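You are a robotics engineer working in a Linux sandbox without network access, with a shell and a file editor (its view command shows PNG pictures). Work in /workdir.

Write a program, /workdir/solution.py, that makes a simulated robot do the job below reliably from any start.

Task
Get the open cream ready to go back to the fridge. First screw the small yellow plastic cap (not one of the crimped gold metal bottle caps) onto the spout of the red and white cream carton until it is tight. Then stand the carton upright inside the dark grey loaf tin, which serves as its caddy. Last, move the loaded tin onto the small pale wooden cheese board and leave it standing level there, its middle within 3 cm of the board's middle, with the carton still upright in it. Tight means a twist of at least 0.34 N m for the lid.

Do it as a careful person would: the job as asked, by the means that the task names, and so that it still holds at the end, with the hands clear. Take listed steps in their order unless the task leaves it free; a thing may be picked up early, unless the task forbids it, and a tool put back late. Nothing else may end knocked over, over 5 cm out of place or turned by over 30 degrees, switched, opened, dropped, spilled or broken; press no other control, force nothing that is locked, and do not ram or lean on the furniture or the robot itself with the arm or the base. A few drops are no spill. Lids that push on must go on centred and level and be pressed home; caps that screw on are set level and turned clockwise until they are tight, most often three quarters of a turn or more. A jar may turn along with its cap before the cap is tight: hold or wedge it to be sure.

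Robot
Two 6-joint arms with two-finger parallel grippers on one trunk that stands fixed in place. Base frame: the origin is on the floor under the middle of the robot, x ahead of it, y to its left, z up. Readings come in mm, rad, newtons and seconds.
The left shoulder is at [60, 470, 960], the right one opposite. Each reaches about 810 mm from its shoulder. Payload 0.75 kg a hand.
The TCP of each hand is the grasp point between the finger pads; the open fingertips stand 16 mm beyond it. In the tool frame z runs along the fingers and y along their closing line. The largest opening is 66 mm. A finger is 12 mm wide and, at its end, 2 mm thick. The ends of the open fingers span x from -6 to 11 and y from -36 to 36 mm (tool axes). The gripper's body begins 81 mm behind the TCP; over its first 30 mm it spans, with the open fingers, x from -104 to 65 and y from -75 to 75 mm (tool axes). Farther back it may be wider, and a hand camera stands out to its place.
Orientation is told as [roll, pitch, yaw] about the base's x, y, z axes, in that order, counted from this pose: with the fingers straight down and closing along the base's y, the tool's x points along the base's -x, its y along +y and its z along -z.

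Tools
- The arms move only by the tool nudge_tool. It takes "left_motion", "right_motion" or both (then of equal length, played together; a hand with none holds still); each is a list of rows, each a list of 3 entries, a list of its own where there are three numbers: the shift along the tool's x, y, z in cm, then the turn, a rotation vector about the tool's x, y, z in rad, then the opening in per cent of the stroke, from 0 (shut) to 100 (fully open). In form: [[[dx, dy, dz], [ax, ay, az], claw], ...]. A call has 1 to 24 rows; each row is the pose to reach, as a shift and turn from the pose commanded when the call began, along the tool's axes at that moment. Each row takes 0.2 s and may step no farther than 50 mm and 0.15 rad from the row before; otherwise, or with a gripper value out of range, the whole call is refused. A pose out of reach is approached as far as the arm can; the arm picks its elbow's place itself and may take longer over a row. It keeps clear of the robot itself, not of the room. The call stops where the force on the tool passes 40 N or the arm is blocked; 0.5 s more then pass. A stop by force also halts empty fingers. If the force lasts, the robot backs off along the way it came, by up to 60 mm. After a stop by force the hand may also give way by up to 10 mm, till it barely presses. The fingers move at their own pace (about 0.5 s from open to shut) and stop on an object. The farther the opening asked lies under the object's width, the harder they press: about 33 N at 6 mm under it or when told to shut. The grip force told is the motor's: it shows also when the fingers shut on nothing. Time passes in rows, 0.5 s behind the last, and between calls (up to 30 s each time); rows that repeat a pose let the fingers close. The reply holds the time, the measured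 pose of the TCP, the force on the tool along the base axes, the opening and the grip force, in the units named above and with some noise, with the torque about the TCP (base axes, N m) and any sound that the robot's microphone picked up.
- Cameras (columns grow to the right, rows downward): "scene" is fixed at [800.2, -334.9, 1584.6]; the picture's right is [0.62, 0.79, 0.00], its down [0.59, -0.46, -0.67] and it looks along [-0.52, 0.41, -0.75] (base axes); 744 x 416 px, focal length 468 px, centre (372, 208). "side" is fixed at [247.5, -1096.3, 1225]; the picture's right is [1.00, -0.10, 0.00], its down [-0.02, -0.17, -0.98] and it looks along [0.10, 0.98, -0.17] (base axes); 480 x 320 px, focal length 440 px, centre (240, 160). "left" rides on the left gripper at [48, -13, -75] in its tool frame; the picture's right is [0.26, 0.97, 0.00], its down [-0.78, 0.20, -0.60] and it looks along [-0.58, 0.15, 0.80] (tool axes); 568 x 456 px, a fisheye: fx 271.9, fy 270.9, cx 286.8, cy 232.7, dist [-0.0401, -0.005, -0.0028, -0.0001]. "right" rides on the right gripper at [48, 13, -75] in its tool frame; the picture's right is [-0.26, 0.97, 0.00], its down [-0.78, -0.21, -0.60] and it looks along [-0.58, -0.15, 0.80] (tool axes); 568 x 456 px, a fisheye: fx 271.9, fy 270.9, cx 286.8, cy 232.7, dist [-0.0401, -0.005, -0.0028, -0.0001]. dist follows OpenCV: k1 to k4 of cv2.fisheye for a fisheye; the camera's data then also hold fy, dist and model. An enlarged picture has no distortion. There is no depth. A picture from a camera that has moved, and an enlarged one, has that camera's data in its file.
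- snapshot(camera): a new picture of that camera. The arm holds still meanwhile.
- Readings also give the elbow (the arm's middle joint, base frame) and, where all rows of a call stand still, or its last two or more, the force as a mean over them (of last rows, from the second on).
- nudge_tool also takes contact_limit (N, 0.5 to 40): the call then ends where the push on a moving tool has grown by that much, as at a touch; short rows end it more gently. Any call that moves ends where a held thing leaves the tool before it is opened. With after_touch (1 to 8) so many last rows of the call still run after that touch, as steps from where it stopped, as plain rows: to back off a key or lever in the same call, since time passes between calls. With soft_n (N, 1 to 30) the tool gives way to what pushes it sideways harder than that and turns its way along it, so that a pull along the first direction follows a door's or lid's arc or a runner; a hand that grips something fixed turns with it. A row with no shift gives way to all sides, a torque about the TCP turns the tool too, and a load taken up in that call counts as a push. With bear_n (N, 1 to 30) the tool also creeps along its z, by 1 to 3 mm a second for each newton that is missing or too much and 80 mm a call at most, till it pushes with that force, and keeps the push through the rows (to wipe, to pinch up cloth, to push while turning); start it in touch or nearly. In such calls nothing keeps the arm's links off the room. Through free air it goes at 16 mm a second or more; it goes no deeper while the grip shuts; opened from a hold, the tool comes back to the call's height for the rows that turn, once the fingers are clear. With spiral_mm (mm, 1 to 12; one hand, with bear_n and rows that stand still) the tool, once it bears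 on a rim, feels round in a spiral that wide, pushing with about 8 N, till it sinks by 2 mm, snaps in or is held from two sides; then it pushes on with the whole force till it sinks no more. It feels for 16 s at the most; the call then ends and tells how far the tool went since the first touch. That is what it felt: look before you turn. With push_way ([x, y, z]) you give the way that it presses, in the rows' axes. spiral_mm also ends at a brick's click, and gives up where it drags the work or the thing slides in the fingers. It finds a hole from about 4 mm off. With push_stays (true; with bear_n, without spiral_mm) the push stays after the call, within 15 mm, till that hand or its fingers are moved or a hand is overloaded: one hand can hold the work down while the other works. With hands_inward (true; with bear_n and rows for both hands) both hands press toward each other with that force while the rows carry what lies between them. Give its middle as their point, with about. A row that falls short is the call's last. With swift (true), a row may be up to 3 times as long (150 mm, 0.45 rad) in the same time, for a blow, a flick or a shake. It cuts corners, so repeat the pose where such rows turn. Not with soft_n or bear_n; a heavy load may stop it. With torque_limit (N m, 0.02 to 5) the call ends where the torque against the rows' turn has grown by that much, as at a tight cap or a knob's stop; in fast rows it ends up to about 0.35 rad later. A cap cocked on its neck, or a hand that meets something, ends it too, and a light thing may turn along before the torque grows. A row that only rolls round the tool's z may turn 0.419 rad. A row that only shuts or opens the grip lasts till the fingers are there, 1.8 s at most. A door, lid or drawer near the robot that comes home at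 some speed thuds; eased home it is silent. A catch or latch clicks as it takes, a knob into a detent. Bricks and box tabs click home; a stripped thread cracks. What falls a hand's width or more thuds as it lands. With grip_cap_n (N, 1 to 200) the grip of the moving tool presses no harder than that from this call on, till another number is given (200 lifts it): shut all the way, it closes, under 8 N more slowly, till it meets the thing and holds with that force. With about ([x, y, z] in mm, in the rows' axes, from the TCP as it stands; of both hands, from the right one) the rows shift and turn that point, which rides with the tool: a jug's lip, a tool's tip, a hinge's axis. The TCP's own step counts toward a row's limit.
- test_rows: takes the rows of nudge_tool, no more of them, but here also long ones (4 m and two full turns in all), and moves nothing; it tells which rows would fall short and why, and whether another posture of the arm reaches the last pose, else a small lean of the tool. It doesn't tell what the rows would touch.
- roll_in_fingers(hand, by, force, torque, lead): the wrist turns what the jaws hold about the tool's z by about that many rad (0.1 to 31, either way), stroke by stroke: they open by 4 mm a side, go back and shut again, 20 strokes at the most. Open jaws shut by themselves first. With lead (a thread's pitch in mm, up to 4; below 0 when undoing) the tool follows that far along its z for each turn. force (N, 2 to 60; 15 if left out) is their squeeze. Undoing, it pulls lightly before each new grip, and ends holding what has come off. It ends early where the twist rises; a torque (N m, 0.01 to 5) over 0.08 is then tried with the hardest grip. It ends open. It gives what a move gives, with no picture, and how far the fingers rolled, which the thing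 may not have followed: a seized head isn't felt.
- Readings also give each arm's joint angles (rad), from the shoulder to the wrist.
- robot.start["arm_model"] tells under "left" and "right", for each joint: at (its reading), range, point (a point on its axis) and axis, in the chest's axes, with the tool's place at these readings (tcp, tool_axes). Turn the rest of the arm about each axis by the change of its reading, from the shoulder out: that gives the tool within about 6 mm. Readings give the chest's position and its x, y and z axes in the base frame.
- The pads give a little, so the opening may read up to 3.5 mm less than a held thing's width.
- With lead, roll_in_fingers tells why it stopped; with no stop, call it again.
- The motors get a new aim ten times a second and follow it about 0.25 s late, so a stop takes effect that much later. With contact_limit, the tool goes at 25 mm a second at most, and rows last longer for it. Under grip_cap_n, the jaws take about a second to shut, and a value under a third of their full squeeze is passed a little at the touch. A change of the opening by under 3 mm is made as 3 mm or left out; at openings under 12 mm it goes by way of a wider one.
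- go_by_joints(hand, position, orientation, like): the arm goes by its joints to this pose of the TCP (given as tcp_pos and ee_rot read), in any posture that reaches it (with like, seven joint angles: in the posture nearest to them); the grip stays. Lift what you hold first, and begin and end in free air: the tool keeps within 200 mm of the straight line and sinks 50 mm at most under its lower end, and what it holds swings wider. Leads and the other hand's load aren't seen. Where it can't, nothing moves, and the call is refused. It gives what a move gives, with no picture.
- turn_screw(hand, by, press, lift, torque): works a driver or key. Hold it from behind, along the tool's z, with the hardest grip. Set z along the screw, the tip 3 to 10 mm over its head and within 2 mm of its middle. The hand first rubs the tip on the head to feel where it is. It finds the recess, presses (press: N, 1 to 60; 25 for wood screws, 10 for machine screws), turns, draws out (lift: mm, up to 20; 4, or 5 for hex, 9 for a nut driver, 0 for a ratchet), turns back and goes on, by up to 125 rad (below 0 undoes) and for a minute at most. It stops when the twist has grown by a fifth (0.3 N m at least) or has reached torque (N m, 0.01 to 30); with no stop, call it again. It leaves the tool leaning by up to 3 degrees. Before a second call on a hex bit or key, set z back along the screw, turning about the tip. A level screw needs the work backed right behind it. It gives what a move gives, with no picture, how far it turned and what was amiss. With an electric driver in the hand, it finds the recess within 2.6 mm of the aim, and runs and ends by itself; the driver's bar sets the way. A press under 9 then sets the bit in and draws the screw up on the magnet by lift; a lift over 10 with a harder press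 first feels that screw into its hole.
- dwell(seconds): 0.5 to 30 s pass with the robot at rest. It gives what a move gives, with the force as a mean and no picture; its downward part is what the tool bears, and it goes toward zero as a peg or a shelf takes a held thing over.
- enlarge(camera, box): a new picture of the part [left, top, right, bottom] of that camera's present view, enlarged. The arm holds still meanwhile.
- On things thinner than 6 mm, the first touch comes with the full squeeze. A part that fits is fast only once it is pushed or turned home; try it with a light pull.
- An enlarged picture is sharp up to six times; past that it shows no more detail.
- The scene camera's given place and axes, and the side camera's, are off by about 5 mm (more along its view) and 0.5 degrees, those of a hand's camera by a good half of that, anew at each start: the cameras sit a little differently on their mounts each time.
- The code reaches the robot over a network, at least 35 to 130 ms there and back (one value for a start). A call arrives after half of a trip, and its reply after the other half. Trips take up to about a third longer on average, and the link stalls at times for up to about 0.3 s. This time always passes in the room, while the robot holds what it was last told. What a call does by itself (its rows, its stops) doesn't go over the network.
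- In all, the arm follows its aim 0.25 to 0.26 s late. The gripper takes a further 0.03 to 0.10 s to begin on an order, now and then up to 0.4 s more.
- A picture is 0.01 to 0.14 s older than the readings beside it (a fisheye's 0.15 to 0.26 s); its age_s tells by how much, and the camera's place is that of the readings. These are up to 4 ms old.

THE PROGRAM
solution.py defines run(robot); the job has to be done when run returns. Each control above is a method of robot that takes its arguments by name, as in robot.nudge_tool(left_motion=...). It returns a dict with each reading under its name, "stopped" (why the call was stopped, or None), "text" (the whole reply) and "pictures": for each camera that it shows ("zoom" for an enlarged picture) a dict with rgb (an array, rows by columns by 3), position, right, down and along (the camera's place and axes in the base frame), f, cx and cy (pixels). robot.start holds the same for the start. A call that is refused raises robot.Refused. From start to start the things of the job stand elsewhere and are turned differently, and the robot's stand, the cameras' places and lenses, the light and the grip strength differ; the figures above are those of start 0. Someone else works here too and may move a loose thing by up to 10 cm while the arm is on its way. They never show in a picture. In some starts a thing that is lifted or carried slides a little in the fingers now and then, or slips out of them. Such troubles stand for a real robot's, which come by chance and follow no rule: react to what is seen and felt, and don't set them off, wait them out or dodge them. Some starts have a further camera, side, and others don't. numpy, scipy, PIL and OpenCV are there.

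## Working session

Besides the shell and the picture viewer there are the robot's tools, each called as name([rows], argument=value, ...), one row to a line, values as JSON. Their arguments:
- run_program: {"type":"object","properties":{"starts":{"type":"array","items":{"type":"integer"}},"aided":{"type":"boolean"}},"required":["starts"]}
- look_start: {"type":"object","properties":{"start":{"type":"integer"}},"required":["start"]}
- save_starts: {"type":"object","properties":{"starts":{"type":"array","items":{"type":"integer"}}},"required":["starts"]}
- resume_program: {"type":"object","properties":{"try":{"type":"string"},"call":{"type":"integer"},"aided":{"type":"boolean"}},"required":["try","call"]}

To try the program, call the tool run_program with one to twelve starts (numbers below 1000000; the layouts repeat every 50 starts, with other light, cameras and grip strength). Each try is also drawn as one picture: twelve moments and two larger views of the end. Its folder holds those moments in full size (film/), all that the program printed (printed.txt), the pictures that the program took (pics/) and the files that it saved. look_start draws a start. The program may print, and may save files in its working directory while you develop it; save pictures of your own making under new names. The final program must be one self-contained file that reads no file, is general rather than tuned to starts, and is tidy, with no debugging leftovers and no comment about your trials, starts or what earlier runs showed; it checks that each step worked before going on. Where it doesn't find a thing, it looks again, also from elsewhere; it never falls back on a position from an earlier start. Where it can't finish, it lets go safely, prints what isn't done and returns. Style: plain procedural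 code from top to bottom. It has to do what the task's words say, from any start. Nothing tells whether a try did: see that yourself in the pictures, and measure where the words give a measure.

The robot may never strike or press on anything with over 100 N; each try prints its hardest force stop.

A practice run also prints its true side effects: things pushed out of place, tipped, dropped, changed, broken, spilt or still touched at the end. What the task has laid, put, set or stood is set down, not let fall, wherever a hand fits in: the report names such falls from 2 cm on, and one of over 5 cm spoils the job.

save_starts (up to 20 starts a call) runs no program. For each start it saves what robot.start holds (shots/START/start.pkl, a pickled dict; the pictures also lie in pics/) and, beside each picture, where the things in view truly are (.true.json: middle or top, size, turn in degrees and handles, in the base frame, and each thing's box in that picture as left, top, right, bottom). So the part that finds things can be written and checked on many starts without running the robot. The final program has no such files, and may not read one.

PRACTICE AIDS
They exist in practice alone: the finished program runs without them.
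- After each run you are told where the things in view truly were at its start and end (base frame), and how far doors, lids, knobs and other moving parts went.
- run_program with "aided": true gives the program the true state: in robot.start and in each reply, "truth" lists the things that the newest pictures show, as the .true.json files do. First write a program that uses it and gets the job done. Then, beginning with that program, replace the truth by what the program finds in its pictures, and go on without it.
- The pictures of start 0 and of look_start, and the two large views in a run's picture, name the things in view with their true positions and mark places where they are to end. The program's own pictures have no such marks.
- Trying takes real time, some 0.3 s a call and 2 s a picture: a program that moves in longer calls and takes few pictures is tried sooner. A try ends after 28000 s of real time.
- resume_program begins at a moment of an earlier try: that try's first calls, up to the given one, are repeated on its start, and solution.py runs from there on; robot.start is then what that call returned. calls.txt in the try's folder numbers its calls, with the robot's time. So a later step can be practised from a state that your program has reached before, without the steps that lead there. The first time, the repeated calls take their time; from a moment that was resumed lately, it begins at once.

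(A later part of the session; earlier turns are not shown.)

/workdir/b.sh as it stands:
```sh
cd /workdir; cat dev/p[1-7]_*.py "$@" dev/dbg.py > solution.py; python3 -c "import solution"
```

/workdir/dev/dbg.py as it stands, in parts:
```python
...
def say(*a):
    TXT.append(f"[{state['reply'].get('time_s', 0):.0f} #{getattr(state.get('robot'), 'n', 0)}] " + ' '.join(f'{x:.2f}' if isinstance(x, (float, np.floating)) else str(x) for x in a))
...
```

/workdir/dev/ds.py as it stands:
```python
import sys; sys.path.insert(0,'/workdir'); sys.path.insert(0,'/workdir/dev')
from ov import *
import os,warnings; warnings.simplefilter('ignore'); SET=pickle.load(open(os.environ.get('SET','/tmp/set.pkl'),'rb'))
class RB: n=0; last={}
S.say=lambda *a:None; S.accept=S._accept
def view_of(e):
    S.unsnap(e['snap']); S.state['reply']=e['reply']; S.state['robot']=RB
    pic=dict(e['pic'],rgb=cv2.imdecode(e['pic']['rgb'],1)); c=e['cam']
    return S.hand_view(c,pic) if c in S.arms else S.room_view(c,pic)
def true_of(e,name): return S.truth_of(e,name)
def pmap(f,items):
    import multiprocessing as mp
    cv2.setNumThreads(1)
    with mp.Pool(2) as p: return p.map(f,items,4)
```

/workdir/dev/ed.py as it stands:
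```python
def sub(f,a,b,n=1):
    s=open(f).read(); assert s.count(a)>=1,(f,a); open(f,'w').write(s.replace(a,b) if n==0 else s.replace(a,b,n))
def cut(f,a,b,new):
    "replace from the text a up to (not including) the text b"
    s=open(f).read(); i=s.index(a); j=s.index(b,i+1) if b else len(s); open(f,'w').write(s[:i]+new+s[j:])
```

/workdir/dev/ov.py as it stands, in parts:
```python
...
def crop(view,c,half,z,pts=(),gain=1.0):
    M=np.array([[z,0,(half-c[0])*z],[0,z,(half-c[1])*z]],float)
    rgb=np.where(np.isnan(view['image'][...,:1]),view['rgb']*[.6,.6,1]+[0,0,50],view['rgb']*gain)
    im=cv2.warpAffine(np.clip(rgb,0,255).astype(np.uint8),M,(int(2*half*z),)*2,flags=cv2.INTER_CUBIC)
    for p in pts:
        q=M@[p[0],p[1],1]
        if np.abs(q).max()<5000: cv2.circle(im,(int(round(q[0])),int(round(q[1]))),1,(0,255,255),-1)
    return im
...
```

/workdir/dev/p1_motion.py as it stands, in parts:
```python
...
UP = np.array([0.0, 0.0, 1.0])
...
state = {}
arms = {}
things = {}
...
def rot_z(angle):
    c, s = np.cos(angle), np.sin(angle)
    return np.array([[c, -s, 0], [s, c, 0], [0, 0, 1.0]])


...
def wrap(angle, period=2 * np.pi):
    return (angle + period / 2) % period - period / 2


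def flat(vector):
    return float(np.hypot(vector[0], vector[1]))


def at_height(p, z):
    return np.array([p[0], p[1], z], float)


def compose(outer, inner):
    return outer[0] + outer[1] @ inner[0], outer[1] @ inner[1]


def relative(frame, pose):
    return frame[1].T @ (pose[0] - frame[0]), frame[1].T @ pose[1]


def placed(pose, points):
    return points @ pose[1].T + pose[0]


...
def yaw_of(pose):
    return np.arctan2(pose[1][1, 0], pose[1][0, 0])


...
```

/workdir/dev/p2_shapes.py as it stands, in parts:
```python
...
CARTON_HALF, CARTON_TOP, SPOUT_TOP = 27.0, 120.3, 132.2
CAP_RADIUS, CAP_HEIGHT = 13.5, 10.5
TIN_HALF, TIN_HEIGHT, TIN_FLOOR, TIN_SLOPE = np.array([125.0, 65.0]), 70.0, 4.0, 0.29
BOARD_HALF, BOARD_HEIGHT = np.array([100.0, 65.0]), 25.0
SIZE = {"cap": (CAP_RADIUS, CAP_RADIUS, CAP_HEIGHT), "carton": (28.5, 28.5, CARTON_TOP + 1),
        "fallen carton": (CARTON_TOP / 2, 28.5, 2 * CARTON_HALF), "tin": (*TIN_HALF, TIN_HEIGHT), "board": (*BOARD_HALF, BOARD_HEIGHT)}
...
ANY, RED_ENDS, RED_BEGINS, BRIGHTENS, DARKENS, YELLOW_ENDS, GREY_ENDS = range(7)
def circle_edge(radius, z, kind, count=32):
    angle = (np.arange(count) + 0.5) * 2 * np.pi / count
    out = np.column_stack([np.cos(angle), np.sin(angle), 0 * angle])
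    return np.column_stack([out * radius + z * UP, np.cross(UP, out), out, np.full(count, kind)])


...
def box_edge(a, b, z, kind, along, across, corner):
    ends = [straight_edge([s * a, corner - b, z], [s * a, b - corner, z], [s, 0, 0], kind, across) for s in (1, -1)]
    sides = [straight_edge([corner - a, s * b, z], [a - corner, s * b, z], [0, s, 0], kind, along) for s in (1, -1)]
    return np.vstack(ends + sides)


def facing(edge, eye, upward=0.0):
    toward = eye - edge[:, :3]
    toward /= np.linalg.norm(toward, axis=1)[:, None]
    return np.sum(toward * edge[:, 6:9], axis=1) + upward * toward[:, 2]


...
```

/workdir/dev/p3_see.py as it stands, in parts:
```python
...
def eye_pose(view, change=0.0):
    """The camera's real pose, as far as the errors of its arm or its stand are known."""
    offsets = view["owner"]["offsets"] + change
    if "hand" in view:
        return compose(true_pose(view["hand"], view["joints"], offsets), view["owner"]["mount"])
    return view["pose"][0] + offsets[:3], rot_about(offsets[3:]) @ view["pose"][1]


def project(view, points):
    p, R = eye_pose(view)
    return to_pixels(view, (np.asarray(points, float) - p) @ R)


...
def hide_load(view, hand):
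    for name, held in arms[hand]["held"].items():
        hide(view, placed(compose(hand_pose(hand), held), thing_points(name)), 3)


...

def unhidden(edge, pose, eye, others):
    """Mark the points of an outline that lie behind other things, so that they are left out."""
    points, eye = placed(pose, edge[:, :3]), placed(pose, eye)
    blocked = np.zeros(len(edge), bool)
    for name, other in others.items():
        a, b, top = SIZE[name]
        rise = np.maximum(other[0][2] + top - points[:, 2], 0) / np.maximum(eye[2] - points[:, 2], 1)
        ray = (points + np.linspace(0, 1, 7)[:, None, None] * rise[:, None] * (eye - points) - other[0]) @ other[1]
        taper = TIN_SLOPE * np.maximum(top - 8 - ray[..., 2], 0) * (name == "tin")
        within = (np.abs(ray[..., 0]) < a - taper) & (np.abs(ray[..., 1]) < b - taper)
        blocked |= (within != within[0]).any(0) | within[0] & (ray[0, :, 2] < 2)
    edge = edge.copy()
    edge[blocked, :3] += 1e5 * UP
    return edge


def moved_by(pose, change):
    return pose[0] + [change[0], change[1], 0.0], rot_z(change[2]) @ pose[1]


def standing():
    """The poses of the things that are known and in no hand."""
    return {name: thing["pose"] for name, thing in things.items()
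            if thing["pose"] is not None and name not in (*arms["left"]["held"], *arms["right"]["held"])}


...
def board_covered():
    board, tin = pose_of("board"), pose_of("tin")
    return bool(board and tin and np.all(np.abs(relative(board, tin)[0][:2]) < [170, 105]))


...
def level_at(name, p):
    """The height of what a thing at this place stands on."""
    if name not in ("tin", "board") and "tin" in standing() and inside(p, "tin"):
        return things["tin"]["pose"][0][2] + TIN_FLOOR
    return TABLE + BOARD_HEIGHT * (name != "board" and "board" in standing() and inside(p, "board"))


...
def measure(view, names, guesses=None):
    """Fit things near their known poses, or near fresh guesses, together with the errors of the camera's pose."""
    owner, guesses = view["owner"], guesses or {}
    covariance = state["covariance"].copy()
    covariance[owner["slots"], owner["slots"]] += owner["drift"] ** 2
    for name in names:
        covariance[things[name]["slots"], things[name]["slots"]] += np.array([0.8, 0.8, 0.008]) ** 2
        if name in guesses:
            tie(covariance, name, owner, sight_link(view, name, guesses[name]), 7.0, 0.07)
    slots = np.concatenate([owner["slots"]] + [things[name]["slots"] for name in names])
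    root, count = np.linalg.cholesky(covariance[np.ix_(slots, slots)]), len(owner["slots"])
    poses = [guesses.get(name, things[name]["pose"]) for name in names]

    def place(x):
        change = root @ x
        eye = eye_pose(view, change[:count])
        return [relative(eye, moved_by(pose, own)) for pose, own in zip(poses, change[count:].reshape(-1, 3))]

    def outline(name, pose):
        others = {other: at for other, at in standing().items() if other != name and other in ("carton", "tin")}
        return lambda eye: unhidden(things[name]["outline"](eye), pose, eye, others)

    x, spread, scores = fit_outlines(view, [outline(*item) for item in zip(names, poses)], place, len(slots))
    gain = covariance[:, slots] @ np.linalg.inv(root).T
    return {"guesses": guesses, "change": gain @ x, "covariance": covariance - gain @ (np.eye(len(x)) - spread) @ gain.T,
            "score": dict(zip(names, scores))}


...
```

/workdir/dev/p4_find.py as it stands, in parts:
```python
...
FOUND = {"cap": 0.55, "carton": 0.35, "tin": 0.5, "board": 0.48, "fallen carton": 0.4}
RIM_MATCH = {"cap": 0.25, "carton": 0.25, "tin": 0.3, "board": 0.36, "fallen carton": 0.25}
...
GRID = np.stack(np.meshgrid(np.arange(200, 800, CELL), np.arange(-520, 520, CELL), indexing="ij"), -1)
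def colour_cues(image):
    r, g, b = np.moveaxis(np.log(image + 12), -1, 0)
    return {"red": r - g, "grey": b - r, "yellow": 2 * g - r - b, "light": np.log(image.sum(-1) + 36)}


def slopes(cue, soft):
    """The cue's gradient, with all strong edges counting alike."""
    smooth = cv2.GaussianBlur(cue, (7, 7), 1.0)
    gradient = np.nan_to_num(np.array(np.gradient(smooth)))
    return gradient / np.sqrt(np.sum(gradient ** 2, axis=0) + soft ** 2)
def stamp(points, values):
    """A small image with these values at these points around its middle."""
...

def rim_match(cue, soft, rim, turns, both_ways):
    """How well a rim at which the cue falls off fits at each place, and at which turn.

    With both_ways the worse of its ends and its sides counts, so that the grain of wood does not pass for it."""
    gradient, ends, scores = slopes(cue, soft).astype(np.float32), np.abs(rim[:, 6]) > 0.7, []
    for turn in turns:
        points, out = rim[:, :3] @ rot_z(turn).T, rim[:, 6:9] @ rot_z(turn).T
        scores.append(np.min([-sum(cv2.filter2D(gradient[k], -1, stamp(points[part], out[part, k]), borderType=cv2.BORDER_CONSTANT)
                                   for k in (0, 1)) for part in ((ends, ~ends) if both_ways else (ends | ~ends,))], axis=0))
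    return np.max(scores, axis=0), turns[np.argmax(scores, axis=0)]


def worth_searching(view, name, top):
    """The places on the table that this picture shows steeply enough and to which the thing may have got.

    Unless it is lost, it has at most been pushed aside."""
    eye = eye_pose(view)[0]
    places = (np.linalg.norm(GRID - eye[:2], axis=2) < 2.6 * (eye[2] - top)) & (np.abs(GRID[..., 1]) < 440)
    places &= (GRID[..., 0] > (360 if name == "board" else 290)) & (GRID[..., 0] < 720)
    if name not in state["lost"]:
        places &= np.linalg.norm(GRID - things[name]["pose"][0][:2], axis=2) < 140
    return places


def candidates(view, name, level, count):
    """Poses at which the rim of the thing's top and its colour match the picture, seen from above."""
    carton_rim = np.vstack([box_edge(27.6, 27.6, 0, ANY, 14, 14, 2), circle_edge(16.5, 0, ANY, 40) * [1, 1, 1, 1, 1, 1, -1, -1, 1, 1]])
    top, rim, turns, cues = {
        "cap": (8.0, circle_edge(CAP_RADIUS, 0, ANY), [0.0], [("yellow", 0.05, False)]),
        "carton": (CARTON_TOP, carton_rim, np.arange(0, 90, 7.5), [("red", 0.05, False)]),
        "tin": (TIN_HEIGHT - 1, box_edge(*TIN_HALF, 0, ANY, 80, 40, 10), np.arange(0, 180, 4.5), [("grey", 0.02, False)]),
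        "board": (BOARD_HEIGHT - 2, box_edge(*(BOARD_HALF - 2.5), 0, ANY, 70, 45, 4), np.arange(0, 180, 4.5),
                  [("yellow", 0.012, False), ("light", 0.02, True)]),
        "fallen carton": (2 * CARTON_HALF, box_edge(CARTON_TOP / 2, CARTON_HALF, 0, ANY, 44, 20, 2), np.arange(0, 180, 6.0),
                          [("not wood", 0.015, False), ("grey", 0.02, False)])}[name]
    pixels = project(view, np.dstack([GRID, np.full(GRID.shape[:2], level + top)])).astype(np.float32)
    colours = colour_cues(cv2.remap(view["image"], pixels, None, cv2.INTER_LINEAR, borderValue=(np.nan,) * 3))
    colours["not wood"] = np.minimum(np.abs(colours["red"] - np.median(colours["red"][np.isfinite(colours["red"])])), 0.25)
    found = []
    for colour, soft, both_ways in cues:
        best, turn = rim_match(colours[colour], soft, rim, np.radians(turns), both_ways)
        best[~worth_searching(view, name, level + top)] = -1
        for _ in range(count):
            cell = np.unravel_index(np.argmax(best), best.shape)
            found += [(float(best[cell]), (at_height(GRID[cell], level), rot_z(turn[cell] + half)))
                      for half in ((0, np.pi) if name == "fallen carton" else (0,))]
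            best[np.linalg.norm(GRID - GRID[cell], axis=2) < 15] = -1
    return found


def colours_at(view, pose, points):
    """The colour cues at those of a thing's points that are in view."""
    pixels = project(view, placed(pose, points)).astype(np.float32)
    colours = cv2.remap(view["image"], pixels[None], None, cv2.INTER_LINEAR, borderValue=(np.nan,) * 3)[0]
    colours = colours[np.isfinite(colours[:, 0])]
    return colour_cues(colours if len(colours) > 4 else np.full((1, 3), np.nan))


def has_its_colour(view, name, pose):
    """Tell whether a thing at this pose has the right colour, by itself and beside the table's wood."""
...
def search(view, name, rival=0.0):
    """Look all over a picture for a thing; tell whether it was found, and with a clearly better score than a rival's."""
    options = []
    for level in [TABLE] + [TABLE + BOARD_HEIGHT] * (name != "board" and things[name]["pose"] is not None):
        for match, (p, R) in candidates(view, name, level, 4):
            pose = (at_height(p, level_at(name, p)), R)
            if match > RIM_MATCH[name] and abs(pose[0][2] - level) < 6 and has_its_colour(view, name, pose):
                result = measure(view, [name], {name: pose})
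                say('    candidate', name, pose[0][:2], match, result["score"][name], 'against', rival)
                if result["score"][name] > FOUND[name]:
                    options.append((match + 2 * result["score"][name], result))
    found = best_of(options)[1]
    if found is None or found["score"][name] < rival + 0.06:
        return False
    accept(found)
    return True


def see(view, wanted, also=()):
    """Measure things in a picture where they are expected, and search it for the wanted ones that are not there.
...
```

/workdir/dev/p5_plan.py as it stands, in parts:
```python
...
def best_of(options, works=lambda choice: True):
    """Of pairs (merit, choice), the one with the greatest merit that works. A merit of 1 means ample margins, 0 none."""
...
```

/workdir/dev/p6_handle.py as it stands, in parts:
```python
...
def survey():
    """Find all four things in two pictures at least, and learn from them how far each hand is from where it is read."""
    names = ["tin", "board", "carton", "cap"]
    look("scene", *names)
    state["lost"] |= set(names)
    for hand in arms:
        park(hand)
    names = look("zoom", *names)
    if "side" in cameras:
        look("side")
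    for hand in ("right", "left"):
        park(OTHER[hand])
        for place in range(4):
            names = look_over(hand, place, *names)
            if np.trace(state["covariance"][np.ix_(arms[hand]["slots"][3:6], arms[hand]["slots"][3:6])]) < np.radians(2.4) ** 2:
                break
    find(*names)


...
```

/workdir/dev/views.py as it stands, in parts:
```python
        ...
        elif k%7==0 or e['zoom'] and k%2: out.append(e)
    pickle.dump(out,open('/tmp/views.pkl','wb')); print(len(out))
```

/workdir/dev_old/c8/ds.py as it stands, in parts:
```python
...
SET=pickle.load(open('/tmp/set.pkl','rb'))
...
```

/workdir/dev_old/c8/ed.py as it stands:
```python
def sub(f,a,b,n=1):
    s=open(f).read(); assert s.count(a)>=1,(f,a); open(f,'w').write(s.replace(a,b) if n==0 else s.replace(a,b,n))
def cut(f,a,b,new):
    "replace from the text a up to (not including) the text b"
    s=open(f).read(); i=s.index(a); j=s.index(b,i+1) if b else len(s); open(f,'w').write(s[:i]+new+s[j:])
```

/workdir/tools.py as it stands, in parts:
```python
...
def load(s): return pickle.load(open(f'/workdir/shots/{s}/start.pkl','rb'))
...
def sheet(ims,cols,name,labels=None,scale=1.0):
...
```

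```bash
cd /workdir/dev; cat /tmp/bash_jobs.1000/783cc805f27b/stderr | tail -5; cat > t48.py <<'EOF'
import pickle,numpy as np,collections
R=pickle.load(open('/tmp/t47.pkl','rb')); np.set_printoptions(precision=2,suppress=True,linewidth=200)
by=collections.defaultdict(dict)
for k,cam,tag,got in R: by[cam,tag][k]=got
names=list(next(iter(by.values())))
for cam in('room','hand'):
    P={t:v for (c,t),v in by.items() if c==cam}; print(cam,len(P))
    for combo in [[n] for n in names]+[['grey',n] for n in names[1:]]+[['dark mid','lines both'],['grey','dark mid','lines both'],names]:
        good=0; bad=[]; miss=[]; ms=[]
        for t,v in P.items():
            c=[g for n in combo for g in v[n] if g[1]>0.5]
            if not c: miss.append(t); continue
            b=max(c,key=lambda g:g[1]+(0.5*g[0] if len(combo)==1 else 0))
            if b[2]<36: good+=1; ms.append(b[0])
            else: bad.append((t,round(b[0],2),round(b[1],2),int(b[2])))
        print('  ',combo if len(combo)<4 else 'all','good',good,'miss',len(miss),miss[:3] if cam=='room' else '','bad',len(bad),bad[:3],np.percentile(ms,[0,5,50]) if len(combo)==1 else '')
EOF
python3 t48.py
```

```text
real	11m33.066s
user	22m28.507s
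sys	0m11.479s
room 223
   ['grey'] good 203 miss 20 [('00_310', 0), ('30_13', 88), ('30_51', 69)] bad 0 [] [0.44 0.55 0.88]
   ['dark mid'] good 125 miss 96 [('00_2', 0), ('00_4', 0), ('00_9', 0)] bad 2 [(('00_0', 0), 0.47, 0.52, 42), (('00_18', 0), 0.48, 0.69, 42)] [0.39 0.43 0.57]
   ['dark inner'] good 197 miss 26 [('00_0', 0), ('00_200', 0), ('00_203', 0)] bad 0 [] [0.42 0.48 0.66]
   ['lines'] good 210 miss 11 [('30_13', 88), ('30_51', 69), ('33_51', 9)] bad 2 [(('00_18', 0), 0.67, 0.69, 40), (('30_18', 1), 0.67, 0.67, 39)] [0.41 0.49 0.66]
   ['lines mid'] good 213 miss 10 [('30_13', 88), ('30_51', 69), ('33_51', 9)] bad 0 [] [0.44 0.53 0.73]
   ['lines both'] good 212 miss 11 [('30_13', 88), ('30_51', 69), ('33_51', 9)] bad 0 [] [0.36 0.42 0.61]
   ['grey', 'dark mid'] good 213 miss 9 [('30_13', 88), ('30_51', 69), ('33_51', 9)] bad 1 [(('00_209', 0), 0.67, 0.63, 37)] 
   ['grey', 'dark inner'] good 213 miss 9 [('30_13', 88), ('30_51', 69), ('33_51', 9)] bad 1 [(('00_209', 0), 0.67, 0.63, 37)] 
   ['grey', 'lines'] good 210 miss 11 [('30_13', 88), ('30_51', 69), ('33_51', 9)] bad 2 [(('34_117', 1), 0.39, 0.6, 137), (('36_101', 1), 0.41, 0.6, 36)] 
   ['grey', 'lines mid'] good 213 miss 10 [('30_13', 88), ('30_51', 69), ('33_51', 9)] bad 0 [] 
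   ['grey', 'lines both'] good 211 miss 11 [('30_13', 88), ('30_51', 69), ('33_51', 9)] bad 1 [(('36_101', 1), 0.32, 0.6, 36)] 
   ['dark mid', 'lines both'] good 213 miss 9 [('30_13', 88), ('30_51', 69), ('33_51', 9)] bad 1 [(('36_101', 1), 0.32, 0.6, 36)] 
   ['grey', 'dark mid', 'lines both'] good 213 miss 9 [('30_13', 88), ('30_51', 69), ('33_51', 9)] bad 1 [(('36_101', 1), 0.32, 0.6, 36)] 
   all good 212 miss 9 [('30_13', 88), ('30_51', 69), ('33_51', 9)] bad 2 [(('34_117', 1), 0.39, 0.6, 137), (('36_101', 1), 0.41, 0.6, 36)] 
hand 312
   ['grey'] good 70 miss 241  bad 1 [(('41_310', 38), 0.4, 0.58, 78)] [0.25 0.34 0.42]
   ['dark mid'] good 121 miss 188  bad 3 [(('30_55', 8), 0.33, 0.52, 65), (('41_310', 11), 0.24, 0.59, 90), (('41_310', 24), 0.36, 0.54, 36)] [0.22 0.32 0.44]
   ['dark inner'] good 121 miss 189  bad 2 [(('30_17', 8), 0.33, 0.59, 36), (('30_55', 8), 0.33, 0.51, 67)] [0.22 0.34 0.49]
   ['lines'] good 126 miss 185  bad 1 [(('33_12', 10), 0.21, 0.57, 62)] [0.24 0.29 0.43]
   ['lines mid'] good 128 miss 181  bad 3 [(('30_12', 10), 0.27, 0.54, 63), (('30_55', 8), 0.29, 0.52, 54), (('33_12', 10), 0.27, 0.53, 62)] [0.28 0.33 0.48]
   ['lines both'] good 110 miss 201  bad 1 [(('41_362', 12), 0.21, 0.52, 59)] [0.12 0.15 0.37]
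   ['grey', 'dark mid'] good 126 miss 182  bad 4 [(('30_55', 8), 0.33, 0.52, 65), (('41_310', 11), 0.24, 0.59, 90), (('41_310', 24), 0.36, 0.54, 36)] 
   ['grey', 'dark inner'] good 126 miss 183  bad 3 [(('30_17', 8), 0.33, 0.59, 36), (('30_55', 8), 0.33, 0.51, 67), (('41_310', 38), 0.4, 0.58, 78)] 
   ['grey', 'lines'] good 128 miss 181  bad 3 [(('33_12', 10), 0.21, 0.57, 62), (('41_310', 24), 0.34, 0.54, 39), (('41_310', 38), 0.4, 0.58, 78)] 
   ['grey', 'lines mid'] good 130 miss 177  bad 5 [(('30_12', 10), 0.27, 0.54, 63), (('30_55', 8), 0.29, 0.52, 54), (('33_12', 10), 0.27, 0.53, 62)] 
   ['grey', 'lines both'] good 118 miss 192  bad 2 [(('41_310', 24), 0.32, 0.55, 36), (('41_310', 38), 0.4, 0.58, 78)] 
   ['dark mid', 'lines both'] good 128 miss 180  bad 4 [(('30_55', 8), 0.33, 0.52, 65), (('41_310', 11), 0.24, 0.59, 90), (('41_310', 24), 0.32, 0.55, 36)] 
   ['grey', 'dark mid', 'lines both'] good 130 miss 178  bad 4 [(('30_55', 8), 0.33, 0.52, 65), (('41_310', 11), 0.24, 0.59, 90), (('41_310', 24), 0.32, 0.55, 36)] 
   all good 135 miss 171  bad 6 [(('30_12', 10), 0.27, 0.54, 63), (('30_55', 8), 0.33, 0.52, 65), (('33_12', 10), 0.21, 0.57, 62)] 
```

```bash
cd /workdir/dev; python3 - <<'EOF'
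from ed import *
f='p4_find.py'
cut(f,'def rim_match','def worth_searching','''def doubled(x, y):
    """A direction at twice its angle, so that opposite directions count alike."""
    return np.array([x * x - y * y, 2 * x * y])


def rim_match(cue, soft, rim, turns, rule):
    """How well a rim fits at each place, and at which turn; the cue "falls" off at it, or just "changes".

    Where it "falls all round", the worse of ends and sides counts, so that the grain of wood does not pass for it."""
    gradient, ends, scores = -slopes(cue, soft).astype(np.float32), np.abs(rim[:, 6]) > 0.7, []
    gradient = doubled(*gradient) if rule == "changes" else gradient
    for turn in turns:
        points, out = rim[:, :3] @ rot_z(turn).T, rot_z(turn)[:2] @ rim[:, 6:9].T
        out = doubled(*out) if rule == "changes" else out
        scores.append(np.min([sum(cv2.filter2D(gradient[k], -1, stamp(points[part], out[k, part]), borderType=cv2.BORDER_CONSTANT)
                                  for k in (0, 1)) for part in ((ends, ~ends) if rule == "falls all round" else (ends | ~ends,))], axis=0))
    return np.max(scores, axis=0), turns[np.argmax(scores, axis=0)]


''')
cut(f,'def candidates','def colours_at','''def candidates(view, name, level):
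    """The best few poses at which the rim of the thing's top and its colour match the picture, seen from above."""
    carton_rim = np.vstack([box_edge(27.6, 27.6, 0, ANY, 14, 14, 2), circle_edge(16.5, 0, ANY, 40) * [1, 1, 1, 1, 1, 1, -1, -1, 1, 1]])
    top, rim, turns, cues = {
        "cap": (8.0, circle_edge(CAP_RADIUS, 0, ANY), [0.0], [("yellow", 0.05, "falls")]),
        "carton": (CARTON_TOP, carton_rim, np.arange(0, 90, 7.5), [("red", 0.05, "falls")]),
        "tin": (TIN_HEIGHT - 1, box_edge(*(TIN_HALF - 4), 0, ANY, 80, 40, 10), np.arange(0, 180, 4.5), [("light", 0.04, "changes")]),
        "board": (BOARD_HEIGHT - 2, box_edge(*(BOARD_HALF - 2.5), 0, ANY, 70, 45, 4), np.arange(0, 180, 4.5),
                  [("yellow", 0.012, "falls"), ("light", 0.02, "falls all round")]),
        "fallen carton": (2 * CARTON_HALF, box_edge(CARTON_TOP / 2, CARTON_HALF, 0, ANY, 44, 20, 2), np.arange(0, 180, 6.0),
                          [("not wood", 0.015, "falls"), ("grey", 0.02, "falls")])}[name]
    pixels = project(view, np.dstack([GRID, np.full(GRID.shape[:2], level + top)])).astype(np.float32)
    colours = colour_cues(cv2.remap(view["image"], pixels, None, cv2.INTER_LINEAR, borderValue=(np.nan,) * 3))
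    colours["not wood"] = np.minimum(np.abs(colours["red"] - np.median(colours["red"][np.isfinite(colours["red"])])), 0.25)
    found = []
    for colour, soft, rule in cues:
        match, turn = rim_match(colours[colour], soft, rim, np.radians(turns), rule)
        match[~worth_searching(view, name, level + top)] = -1
        fitting = []
        for _ in range(30):
            cell = np.unravel_index(np.argmax(match), match.shape)
            p = at_height(GRID[cell], level_at(name, at_height(GRID[cell], level)))
            if match[cell] < RIM_MATCH[name] or len(fitting) >= 4:
                break
            fitting += [(float(match[cell]), pose) for pose in [(p, rot_z(turn[cell] + half)) for half in (0, np.pi)][:1 + (name == "fallen carton")]
                        if abs(p[2] - level) < 6 and has_its_colour(view, name, pose)]
            match[np.linalg.norm(GRID - GRID[cell], axis=2) < 15] = -1
        found += fitting
    return found


''')
cut(f,'        for match, (p, R) in candidates(view, name, level, 4):','    found = best_of(options)','''        for match, pose in candidates(view, name, level):
            result = measure(view, [name], {name: pose})
            say('    candidate', name, pose[0][:2], match, result["score"][name], 'against', rival)
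            if result["score"][name] > FOUND[name]:
                options.append((match + 2 * result["score"][name], result))
''')
sub('p6_handle.py','names = ["tin", "board", "carton", "cap"]','names = ["tin", "carton", "board", "cap"]')
EOF
cd ..; sh b.sh; cat > dev/t49.py <<'EOF'
"board candidates with the colours inside and outside each side"
import os; os.environ['SET']='/tmp/views.pkl'
from ds import *
def sides(v,pose):
    eye=S.relative(pose,S.eye_pose(v))[0]; others={n:p for n,p in S.standing().items() if n in('tin','carton')}
    inner=S.box_edge(88,53,25,0,18,12,0); outer=S.box_edge(112,77,25,0,18,12,24); outer[S.facing(outer,eye)>0,2]=0
    col=[]
    for edge in(inner,outer):
        px=S.project(v,S.placed(pose,S.unhidden(edge,pose,eye,others)[:,:3])).astype(np.float32)
        col.append(cv2.remap(v['image'],px[None],None,cv2.INTER_LINEAR,borderValue=(np.nan,)*3)[0])
    return np.array(col)
def one(e):
    t=true_of(e,'board'); v=view_of(e)
    if S.board_covered(): return []
    if e['cam'] in S.arms:
        for h in S.arms: S.hide_load(v,h)
    t=np.array(t['centre'][:2]) if t else S.things['board']['pose'][0][:2]
    S.see(v,[n for n in('tin','carton') if S.things[n]['pose'] is None]); S.state['lost'].add('board'); out=[]
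    for m,pose in S.candidates(v,'board',860.):
        r=S.measure(v,['board'],{'board':pose}); q=S.moved_by(pose,r['change'][S.things['board']['slots']])
        if r['score']['board']>0.3:
            old={k:o['offsets'] for k,o in {**S.arms,**S.cameras}.items()}; o=v['owner']; keep=o['offsets']; o['offsets']=keep+r['change'][o['slots']]
            out.append(dict(m=m,s=r['score']['board'],err=S.flat(q[0][:2]-t),turn=abs(np.degrees(S.wrap(S.yaw_of(q)-np.pi/2,np.pi))),col=sides(v,q))); o['offsets']=keep
    return [('hand' if e['cam'] in S.arms else 'room',(e['run'][1:].replace('start',''),e['n']),out)]
S.RIM_MATCH['board']=0.25
R=sum(pmap(one,[e for k,e in enumerate(SET) if e['cam']=='scene' or e['n']<45]),[]); pickle.dump(R,open('/tmp/t49.pkl','wb'))
EOF
cd dev; time python3 t49.py
```

```text
real	7m16.052s
user	14m11.267s
sys	0m6.296s
```

```bash
cd /workdir/dev; cat > t50.py <<'EOF'
import sys; sys.path.insert(0,'/workdir')
import pickle,numpy as np,warnings,solution as S; warnings.simplefilter('ignore')
R=pickle.load(open('/tmp/t49.pkl','rb')); np.set_printoptions(precision=2,suppress=True,linewidth=200)
SIDES=np.split(np.arange(60),[12,24,42])
def contrast(c,w):
    q=S.colour_cues(c['col']); d=-w[0]*(q['red'][0]-q['red'][1])+w[1]*(q['yellow'][0]-q['yellow'][1])+w[2]*(q['light'][0]-q['light'][1])
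    d[c['col'][1].min(1)>240]=np.nan
    return np.array([np.nanmedian(d[s]) if np.isfinite(d[s]).sum()>=4 else np.nan for s in SIDES]),d
def true(c): return c['err']<34 and c['turn']<10
for w in((1,0,0),(0,1,0),(0,0,1),(1,1,0),(1,1,1),(1,.5,.5)):
  for cam in('room','hand'):
    C=[c for k,t,cs in R if k==cam for c in cs if c['s']>0.42]
    a=np.array([np.nanmin(contrast(c,w)[0]) for c in C]); T=np.array([true(c) for c in C]); thr=np.nanpercentile(a[T],5)
    print(w,cam,'true',T.sum(),np.nanpercentile(a[T],[1,5,20,50]),'false',(~T).sum(),np.nanpercentile(a[~T],[50,80,95,99]),'false over 5%% level %d'%(a[~T]>thr).sum())
def pick(rule,key,least):
  for cam in('room','hand'):
    good=0;bad=[];miss=[];lurk=0
    for k,t,cs in R:
        if k!=cam: continue
        c=[c for c in cs if c['s']>least and rule(c)]; lurk+=any(not true(x) for x in c)
        if not c: miss.append(t); continue
        b=max(c,key=key)
        if true(b): good+=1
        else: bad.append((t,round(b['m'],2),round(b['s'],2),int(b['err']),int(b['turn'])))
    print('  ',cam,'good',good,'miss',len(miss),'lurk',lurk,'bad',len(bad),bad[:4])
print('now'); pick(lambda c:c['m']>.36,lambda c:c['m']+2*c['s'],.48)
for thr in(.1,.15,.2):
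  for least in(.35,.42):
    print(thr,least); pick(lambda c:c['m']>.3 and np.nanmin(contrast(c,(1,1,1))[0])>thr and np.isfinite(contrast(c,(1,1,1))[0]).sum()>=3,lambda c:c['m']+2*c['s'],least)
EOF
python3 t50.py
```

```text
(1, 0, 0) room true 1065 [-0.05  0.    0.07  0.14] false 111 [-0.    0.01  0.04  0.08] false over 5% level 27
(1, 0, 0) hand true 391 [-0.03 -0.    0.04  0.13] false 83 [0.   0.06 0.16 0.2 ] false over 5% level 45
(0, 1, 0) room true 1065 [-0.09 -0.02  0.09  0.14] false 111 [0.   0.01 0.02 0.1 ] false over 5% level 90
(0, 1, 0) hand true 391 [-0.17 -0.14 -0.02  0.09] false 83 [-0.01  0.01  0.1   0.13] false over 5% level 80
(0, 0, 1) room true 1065 [-0.06  0.    0.12  0.15] false 111 [-0.    0.01  0.05  0.07] false over 5% level 39
(0, 0, 1) hand true 391 [-0.05 -0.    0.05  0.13] false 83 [0.01 0.09 0.16 0.32] false over 5% level 55
(1, 1, 0) room true 1065 [-0.08 -0.01  0.18  0.27] false 111 [-0.    0.02  0.06  0.19] false over 5% level 76
(1, 1, 0) hand true 391 [-0.13 -0.09  0.05  0.2 ] false 83 [-0.01  0.03  0.25  0.3 ] false over 5% level 79
(1, 1, 1) room true 1065 [-0.11  0.01  0.34  0.46] false 111 [-0.    0.02  0.09  0.22] false over 5% level 28
(1, 1, 1) hand true 391 [-0.08 -0.03  0.1   0.34] false 83 [0.   0.1  0.45 0.59] false over 5% level 60
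(1, 0.5, 0.5) room true 1065 [-0.07  0.02  0.23  0.3 ] false 111 [0.   0.01 0.07 0.15] false over 5% level 18
(1, 0.5, 0.5) hand true 391 [-0.04 -0.01  0.07  0.24] false 83 [-0.    0.09  0.31  0.38] false over 5% level 52
now
   room good 256 miss 13 lurk 46 bad 1 [(('00_317', 0), 0.43, 0.5, 202, 0)]
   hand good 131 miss 175 lurk 22 bad 5 [(('30_55', 8), 0.49, 0.59, 50, 1), (('30_56', 5), 0.43, 0.48, 217, 89), (('34_106', 8), 0.4, 0.67, 34, 0), (('41_310', 13), 0.42, 0.6, 53, 0)]
0.1 0.35
   room good 255 miss 15 lurk 4 bad 0 []
   hand good 97 miss 213 lurk 4 bad 1 [(('34_119', 8), 0.41, 0.36, 273, 4)]
0.1 0.42
   room good 252 miss 18 lurk 4 bad 0 []
   hand good 93 miss 218 lurk 2 bad 0 []
0.15 0.35
   room good 253 miss 17 lurk 1 bad 0 []
   hand good 84 miss 226 lurk 4 bad 1 [(('34_119', 8), 0.41, 0.36, 273, 4)]
0.15 0.42
   room good 250 miss 20 lurk 1 bad 0 []
   hand good 79 miss 232 lurk 2 bad 0 []
0.2 0.35
   room good 252 miss 18 lurk 1 bad 0 []
   hand good 80 miss 231 lurk 3 bad 0 []
0.2 0.42
   room good 249 miss 21 lurk 1 bad 0 []
   hand good 76 miss 235 lurk 2 bad 0 []
```

```bash
cd /workdir/dev; python3 - <<'EOF'
from ed import *
f='p3_see.py'
sub(f,'''    return {"guesses": guesses, "change": gain @ x, "covariance": covariance - gain @ (np.eye(len(x)) - spread) @ gain.T,
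            "score": dict(zip(names, scores))}''','''    return {"guesses": guesses, "change": gain @ x, "covariance": covariance - gain @ (np.eye(len(x)) - spread) @ gain.T,
            "score": dict(zip(names, scores)), "seen at": {name: compose(eye_pose(view), pose) for name, pose in zip(names, place(x))}}''')
cut(f,'def unhidden','def moved_by','''def unhidden(name, edge, pose, eye):
    """Mark the points of a thing's outline that lie behind the carton or the tin, so that they are left out."""
    points, eye = placed(pose, edge[:, :3]), placed(pose, eye)
    blocked = np.zeros(len(edge), bool)
    for other in {"carton", "tin"} & set(standing()) - {name}:
        (a, b, top), (p, R) = SIZE[other], things[other]["pose"]
        rise = np.maximum(p[2] + top - points[:, 2], 0) / np.maximum(eye[2] - points[:, 2], 1)
        ray = (points + np.linspace(0, 1, 7)[:, None, None] * rise[:, None] * (eye - points) - p) @ R
        taper = TIN_SLOPE * np.maximum(top - 8 - ray[..., 2], 0) * (other == "tin")
        within = (np.abs(ray[..., 0]) < a - taper) & (np.abs(ray[..., 1]) < b - taper)
        blocked |= (within != within[0]).any(0) | within[0] & (ray[0, :, 2] < 2)
    edge = edge.copy()
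    edge[blocked, :3] += 1e5 * UP
    return edge


''')
sub(f,'''        others = {other: at for other, at in standing().items() if other != name and other in ("carton", "tin")}
        return lambda eye: unhidden(things[name]["outline"](eye), pose, eye, others)''','''        return lambda eye: unhidden(name, things[name]["outline"](eye), pose, eye)''')
EOF
cd ..; sh b.sh; cat > dev/t51.py <<'EOF'
"cap candidates with the colours inside and outside each side"
import os; os.environ['SET']='/tmp/views.pkl'
from ds import *
def sides(v,pose):
    eye=S.relative(pose,S.eye_pose(v))[0]
    inner=S.box_edge(6,6,10.5,0,12,12,0); outer=S.box_edge(21,21,10.5,0,12,12,8); outer[S.facing(outer,eye)>0,2]=0
    col=[]
    for edge in(inner,outer):
        px=S.project(v,S.placed(pose,S.unhidden('cap',edge,pose,eye)[:,:3])).astype(np.float32)
        col.append(cv2.remap(v['image'],px[None],None,cv2.INTER_LINEAR,borderValue=(np.nan,)*3)[0])
    return np.array(col)
def one(e):
    t=true_of(e,'cap'); v=view_of(e)
    if S.state['cap']!='off' or S.arms['left']['load']=='cap': t=np.array([0,0])
    else: t=np.array(t['centre'][:2]) if t else S.things['cap']['pose'][0][:2] if S.things['cap']['pose'] else None
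    if e['cam'] in S.arms:
        for h in S.arms: S.hide_load(v,h)
    S.see(v,[n for n in('tin','carton') if S.things[n]['pose'] is None]); S.state['lost'].add('cap'); out=[]
    for m,pose in S.candidates(v,'cap',860.):
        r=S.measure(v,['cap'],{'cap':pose}); q=r['seen at']['cap']
        if r['score']['cap']>0.3: out.append(dict(m=m,s=r['score']['cap'],p=q[0][:2],err=S.flat(q[0][:2]-t) if t is not None else 0,col=sides(v,q)))
    return [('hand' if e['cam'] in S.arms else 'room',(e['run'][1:].replace('start',''),e['n']),out)]
R=sum(pmap(one,SET),[]); pickle.dump(R,open('/tmp/t51.pkl','wb'))
EOF
cd dev; time python3 t51.py; cat > t52.py <<'EOF'
import sys; sys.path.insert(0,'/workdir')
import pickle,numpy as np,warnings,solution as S; warnings.simplefilter('ignore')
R=pickle.load(open('/tmp/t51.pkl','rb')); np.set_printoptions(precision=2,suppress=True,linewidth=200)
SIDES=np.split(np.arange(48),4)
def contrast(c):
    q=S.colour_cues(c['col']); d=q['yellow'][0]-q['yellow'][1]
    return np.array([np.nanmedian(d[s]) if np.isfinite(d[s]).sum()>=4 else np.nan for s in SIDES])
for cam in('room','hand'):
    C=[dict(c,tag=t) for k,t,cs in R if k==cam for c in cs]
    T=[c for c in C if c['err']<42]; F=[c for c in C if c['err']>=42]
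    print(cam,'true',len(T),'score',np.percentile([c['s'] for c in T],[1,5,20,50]),'contrast',np.nanpercentile([np.nanmin(contrast(c)) for c in T],[1,5,10,20,50]))
    for c in sorted(T,key=lambda c:c['s']):
        if c['s']<0.55 and np.nanmin(contrast(c))>.1 and cam=='room': print('   true ',c['tag'],c['p'].round(),'m %.2f s %.2f'%(c['m'],c['s']),contrast(c))
    for c in sorted(F,key=lambda c:-c['s'])[:8]: print('   false',c['tag'],c['p'].round(),'m %.2f s %.2f'%(c['m'],c['s']),contrast(c))
    for c in sorted([c for c in F if np.nanmin(contrast(c))>.1],key=lambda c:-c['s'])[:8]: print('   false+',c['tag'],c['p'].round(),'m %.2f s %.2f'%(c['m'],c['s']),contrast(c))
EOF
python3 t52.py
```

```text
room true 265 score [0.38 0.57 0.74 0.83] contrast [0.   0.05 0.14 0.26 0.42]
   true  ('30_51', 69) [371. 240.] m 0.88 s 0.37 [0.56 0.58 0.6  0.53]
   true  ('30_51', 69) [372. 239.] m 0.41 s 0.40 [0.55 0.59 0.62 0.47]
   true  ('34_110', 1) [431. 187.] m 0.69 s 0.53 [0.34  nan 0.51  nan]
   false ('41_209', 144) [444. 302.] m 0.59 s 0.81 [ nan  nan 0.34  nan]
   false ('36_168', 130) [ 676. -269.] m 0.52 s 0.70 [nan nan nan nan]
   false ('00_200', 0) [468.  49.] m 0.39 s 0.66 [ 0.06  0.22  0.21 -0.  ]
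   false ('00_9', 0) [477. -44.] m 0.36 s 0.62 [-0.01  0.18  0.01  0.23]
   false ('41_168', 121) [ 672. -270.] m 0.56 s 0.61 [nan nan nan nan]
   false ('00_218', 0) [ 593. -190.] m 0.45 s 0.59 [0.19 0.07 0.02 0.24]
   false ('34_118', 113) [ 684. -230.] m 0.55 s 0.59 [0.15  nan 0.07 0.15]
   false ('36_115', 1) [ 473. -129.] m 0.39 s 0.57 [0.03 0.24 0.01 0.23]
   false+ ('41_209', 144) [444. 302.] m 0.59 s 0.81 [ nan  nan 0.34  nan]
   false+ ('00_314', 0) [ 645. -217.] m 0.36 s 0.54 [ nan 0.31 0.34 0.29]
   false+ ('36_168', 130) [ 682. -120.] m 0.53 s 0.54 [0.21  nan 0.15 0.41]
   false+ ('00_301', 0) [ 645. -220.] m 0.32 s 0.51 [ nan 0.37 0.38  nan]
   false+ ('34_110', 123) [ 689. -206.] m 0.31 s 0.49 [0.28  nan  nan 0.23]
   false+ ('33_61', 88) [ 641. -225.] m 0.31 s 0.49 [ nan 0.32 0.4  0.33]
   false+ ('41_168', 121) [ 682. -120.] m 0.57 s 0.46 [0.22  nan 0.15 0.38]
   false+ ('41_310', 21) [ 668. -431.] m 0.47 s 0.44 [0.14 0.27 0.18 0.13]
hand true 178 score [0.34 0.4  0.56 0.7 ] contrast [-0.1  -0.06 -0.02  0.03  0.28]
   false ('33_59', 12) [603. -63.] m 0.32 s 0.67 [0.17 0.08 0.06 0.14]
   false ('30_58', 8) [ 655. -279.] m 0.36 s 0.63 [0.19 0.08 0.05 0.15]
   false ('33_53', 101) [677. -87.] m 0.72 s 0.61 [0.58  nan  nan  nan]
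   false ('30_2', 74) [674. 120.] m 0.25 s 0.59 [0.28  nan 0.38  nan]
   false ('30_2', 5) [518. 280.] m 0.35 s 0.59 [ 0.05   nan  0.04 -0.01]
   false ('34_104', 8) [ 581. -229.] m 0.41 s 0.59 [0.26 0.07 0.03 0.16]
   false ('33_54', 128) [655. -33.] m 0.33 s 0.57 [ nan 0.56  nan 0.6 ]
   false ('34_117', 12) [ 709. -150.] m 0.40 s 0.57 [0.23  nan  nan 0.18]
   false+ ('33_53', 101) [677. -87.] m 0.72 s 0.61 [0.58  nan  nan  nan]
   false+ ('30_2', 74) [674. 120.] m 0.25 s 0.59 [0.28  nan 0.38  nan]
   false+ ('33_54', 128) [655. -33.] m 0.33 s 0.57 [ nan 0.56  nan 0.6 ]
   false+ ('34_117', 12) [ 709. -150.] m 0.40 s 0.57 [0.23  nan  nan 0.18]
   false+ ('30_13', 12) [ 561. -205.] m 0.34 s 0.49 [0.19  nan  nan 0.17]
   false+ ('34_117', 12) [ 705. -157.] m 0.40 s 0.45 [0.13  nan  nan 0.14]
   false+ ('36_113', 12) [ 652. -115.] m 0.63 s 0.44 [0.25  nan 0.21 0.1 ]
   false+ ('41_205', 11) [444. 117.] m 0.61 s 0.42 [0.25 0.33 0.42 0.13]
real	1m47.115s
user	3m29.976s
sys	0m0.946s
```

```bash
cd /workdir/dev; cat > t53.py <<'EOF'
import os; os.environ['SET']='/tmp/views.pkl'
from ds import *
R=pickle.load(open('/tmp/t51.pkl','rb')); SIDES=np.split(np.arange(48),4)
def contrast(c):
    q=S.colour_cues(c['col']); d=q['yellow'][0]-q['yellow'][1]
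    return np.array([np.nanmedian(d[s]) if np.isfinite(d[s]).sum()>=4 else np.nan for s in SIDES])
E={(e['run'][1:].replace('start',''),e['n']):e for e in SET}; ims=[]; lab=[]; tot=0
for k,t,cs in R:
    T=[c for c in cs if c['err']<42 and c['s']>.55]; tot+=bool(T)
    if T and not any(np.nanmin(contrast(c))>.12 and np.isfinite(contrast(c)).sum()>=3 for c in T):
        c=max(T,key=lambda c:c['s']); v=view_of(E[t]); px=S.project(v,np.array([[*c['p'],865.]]))[0]
        ims.append(crop(v,px,30,2.5)); lab.append(''); print(k,t,'%.2f %.2f'%(c['m'],c['s']),contrast(c))
print(tot); sheet(ims,8,'a.jpg')
EOF
python3 t53.py
```

```text
room ('00_202', 0) 0.41 0.80 [ nan 0.37  nan 0.43]
room ('00_205', 0) 0.39 0.58 [0.02 0.01 0.05 0.02]
room ('00_253', 0) 0.67 0.68 [ nan 0.5   nan 0.55]
room ('00_256', 0) 0.64 0.72 [0.23 0.11 0.15 0.18]
room ('00_262', 0) 0.52 0.80 [0.16 0.01 0.1  0.05]
room ('00_307', 0) 0.43 0.68 [0.14 0.04 0.07 0.03]
hand ('30_12', 8) 0.50 0.69 [ 0.07  0.02 -0.05  0.05]
hand ('30_13', 5) 0.71 0.70 [0.23 0.17 0.06 0.16]
hand ('30_18', 8) 0.68 0.71 [0.21 0.09 0.15 0.08]
hand ('30_19', 10) 0.59 0.68 [-0.08  0.06  0.04 -0.07]
hand ('30_19', 12) 0.40 0.63 [-0.14 -0.06 -0.08 -0.11]
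hand ('30_19', 22) 0.42 0.68 [-0.1  -0.04 -0.05 -0.07]
hand ('30_19', 45) 0.52 0.68 [-0.09 -0.05  0.03 -0.09]
hand ('30_19', 57) 0.48 0.70 [-0.04 -0.   -0.   -0.1 ]
hand ('30_56', 5) 0.63 0.73 [0.28  nan  nan 0.28]
hand ('30_58', 8) 0.36 0.71 [-0.03  0.02 -0.04  0.01]
hand ('33_12', 8) 0.52 0.67 [ 0.09  0.02 -0.04  0.06]
hand ('33_19', 10) 0.56 0.66 [-0.08  0.03  0.   -0.07]
hand ('33_51', 8) 0.52 0.63 [ 0.02 -0.   -0.06  0.02]
hand ('33_53', 8) 0.39 0.64 [ 0.11 -0.09 -0.09 -0.03]
room ('33_57', 1) 0.58 0.71 [0.19 0.12 0.11 0.12]
hand ('33_57', 5) 0.56 0.87 [ 0.02 -0.05 -0.06 -0.04]
hand ('33_57', 10) 0.62 0.68 [0.1  0.02 0.08 0.09]
hand ('33_63', 5) 0.69 0.73 [0.28 0.18 0.11 0.18]
hand ('33_63', 8) 0.42 0.63 [-0.01  0.1   0.03  0.03]
hand ('33_64', 5) 0.70 0.80 [0.19 0.07 0.07 0.09]
hand ('34_104', 8) 0.45 0.72 [-0.03 -0.09 -0.05  0.05]
hand ('34_105', 10) 0.33 0.75 [-0.06 -0.04  0.02 -0.05]
hand ('34_105', 12) 0.52 0.64 [0.02 0.03 0.1  0.04]
hand ('34_106', 49) 0.63 0.77 [-0.    0.29  0.11  0.26]
hand ('34_116', 5) 0.74 0.60 [0.11 0.01 0.02 0.06]
hand ('34_118', 8) 0.48 0.61 [ 0.1  -0.    0.04  0.03]
hand ('36_101', 8) 0.46 0.56 [ 0.04  0.04 -0.03  0.03]
hand ('36_101', 12) 0.66 0.70 [0.02 0.27 0.27 0.06]
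hand ('36_102', 8) 0.59 0.63 [0.17 0.08 0.05 0.09]
hand ('36_107', 8) 0.70 0.77 [0.16 0.06 0.15 0.08]
hand ('36_113', 8) 0.46 0.55 [-0.01  0.1   0.05  0.03]
hand ('36_114', 8) 0.41 0.60 [ 0.07  0.    0.02 -0.02]
hand ('36_168', 8) 0.74 0.82 [0.28 0.14 0.19 0.11]
room ('41_112', 4) 0.66 0.60 [0.15 0.1  0.13 0.05]
room ('41_112', 11) 0.62 0.61 [0.15 0.11 0.13 0.05]
room ('41_112', 12) 0.69 0.57 [0.16 0.12 0.13 0.06]
room ('41_112', 25) 0.67 0.58 [0.16 0.1  0.12 0.05]
hand ('41_112', 27) 0.73 0.63 [0.26 0.18 0.12 0.2 ]
room ('41_112', 35) 0.68 0.57 [0.16 0.11 0.13 0.05]
room ('41_112', 37) 0.61 0.59 [0.15 0.11 0.12 0.05]
room ('41_112', 38) 0.67 0.56 [0.14 0.1  0.12 0.05]
hand ('41_168', 10) 0.73 0.83 [0.27 0.13 0.19 0.1 ]
room ('41_205', 1) 0.38 0.60 [0.01 0.   0.03 0.02]
room ('41_205', 4) 0.41 0.69 [-0.    0.    0.04  0.01]
hand ('41_205', 13) 0.56 0.79 [-0.01  0.06  0.05  0.05]
room ('41_306', 4) 0.61 0.69 [0.17 0.1  0.1  0.1 ]
306
```

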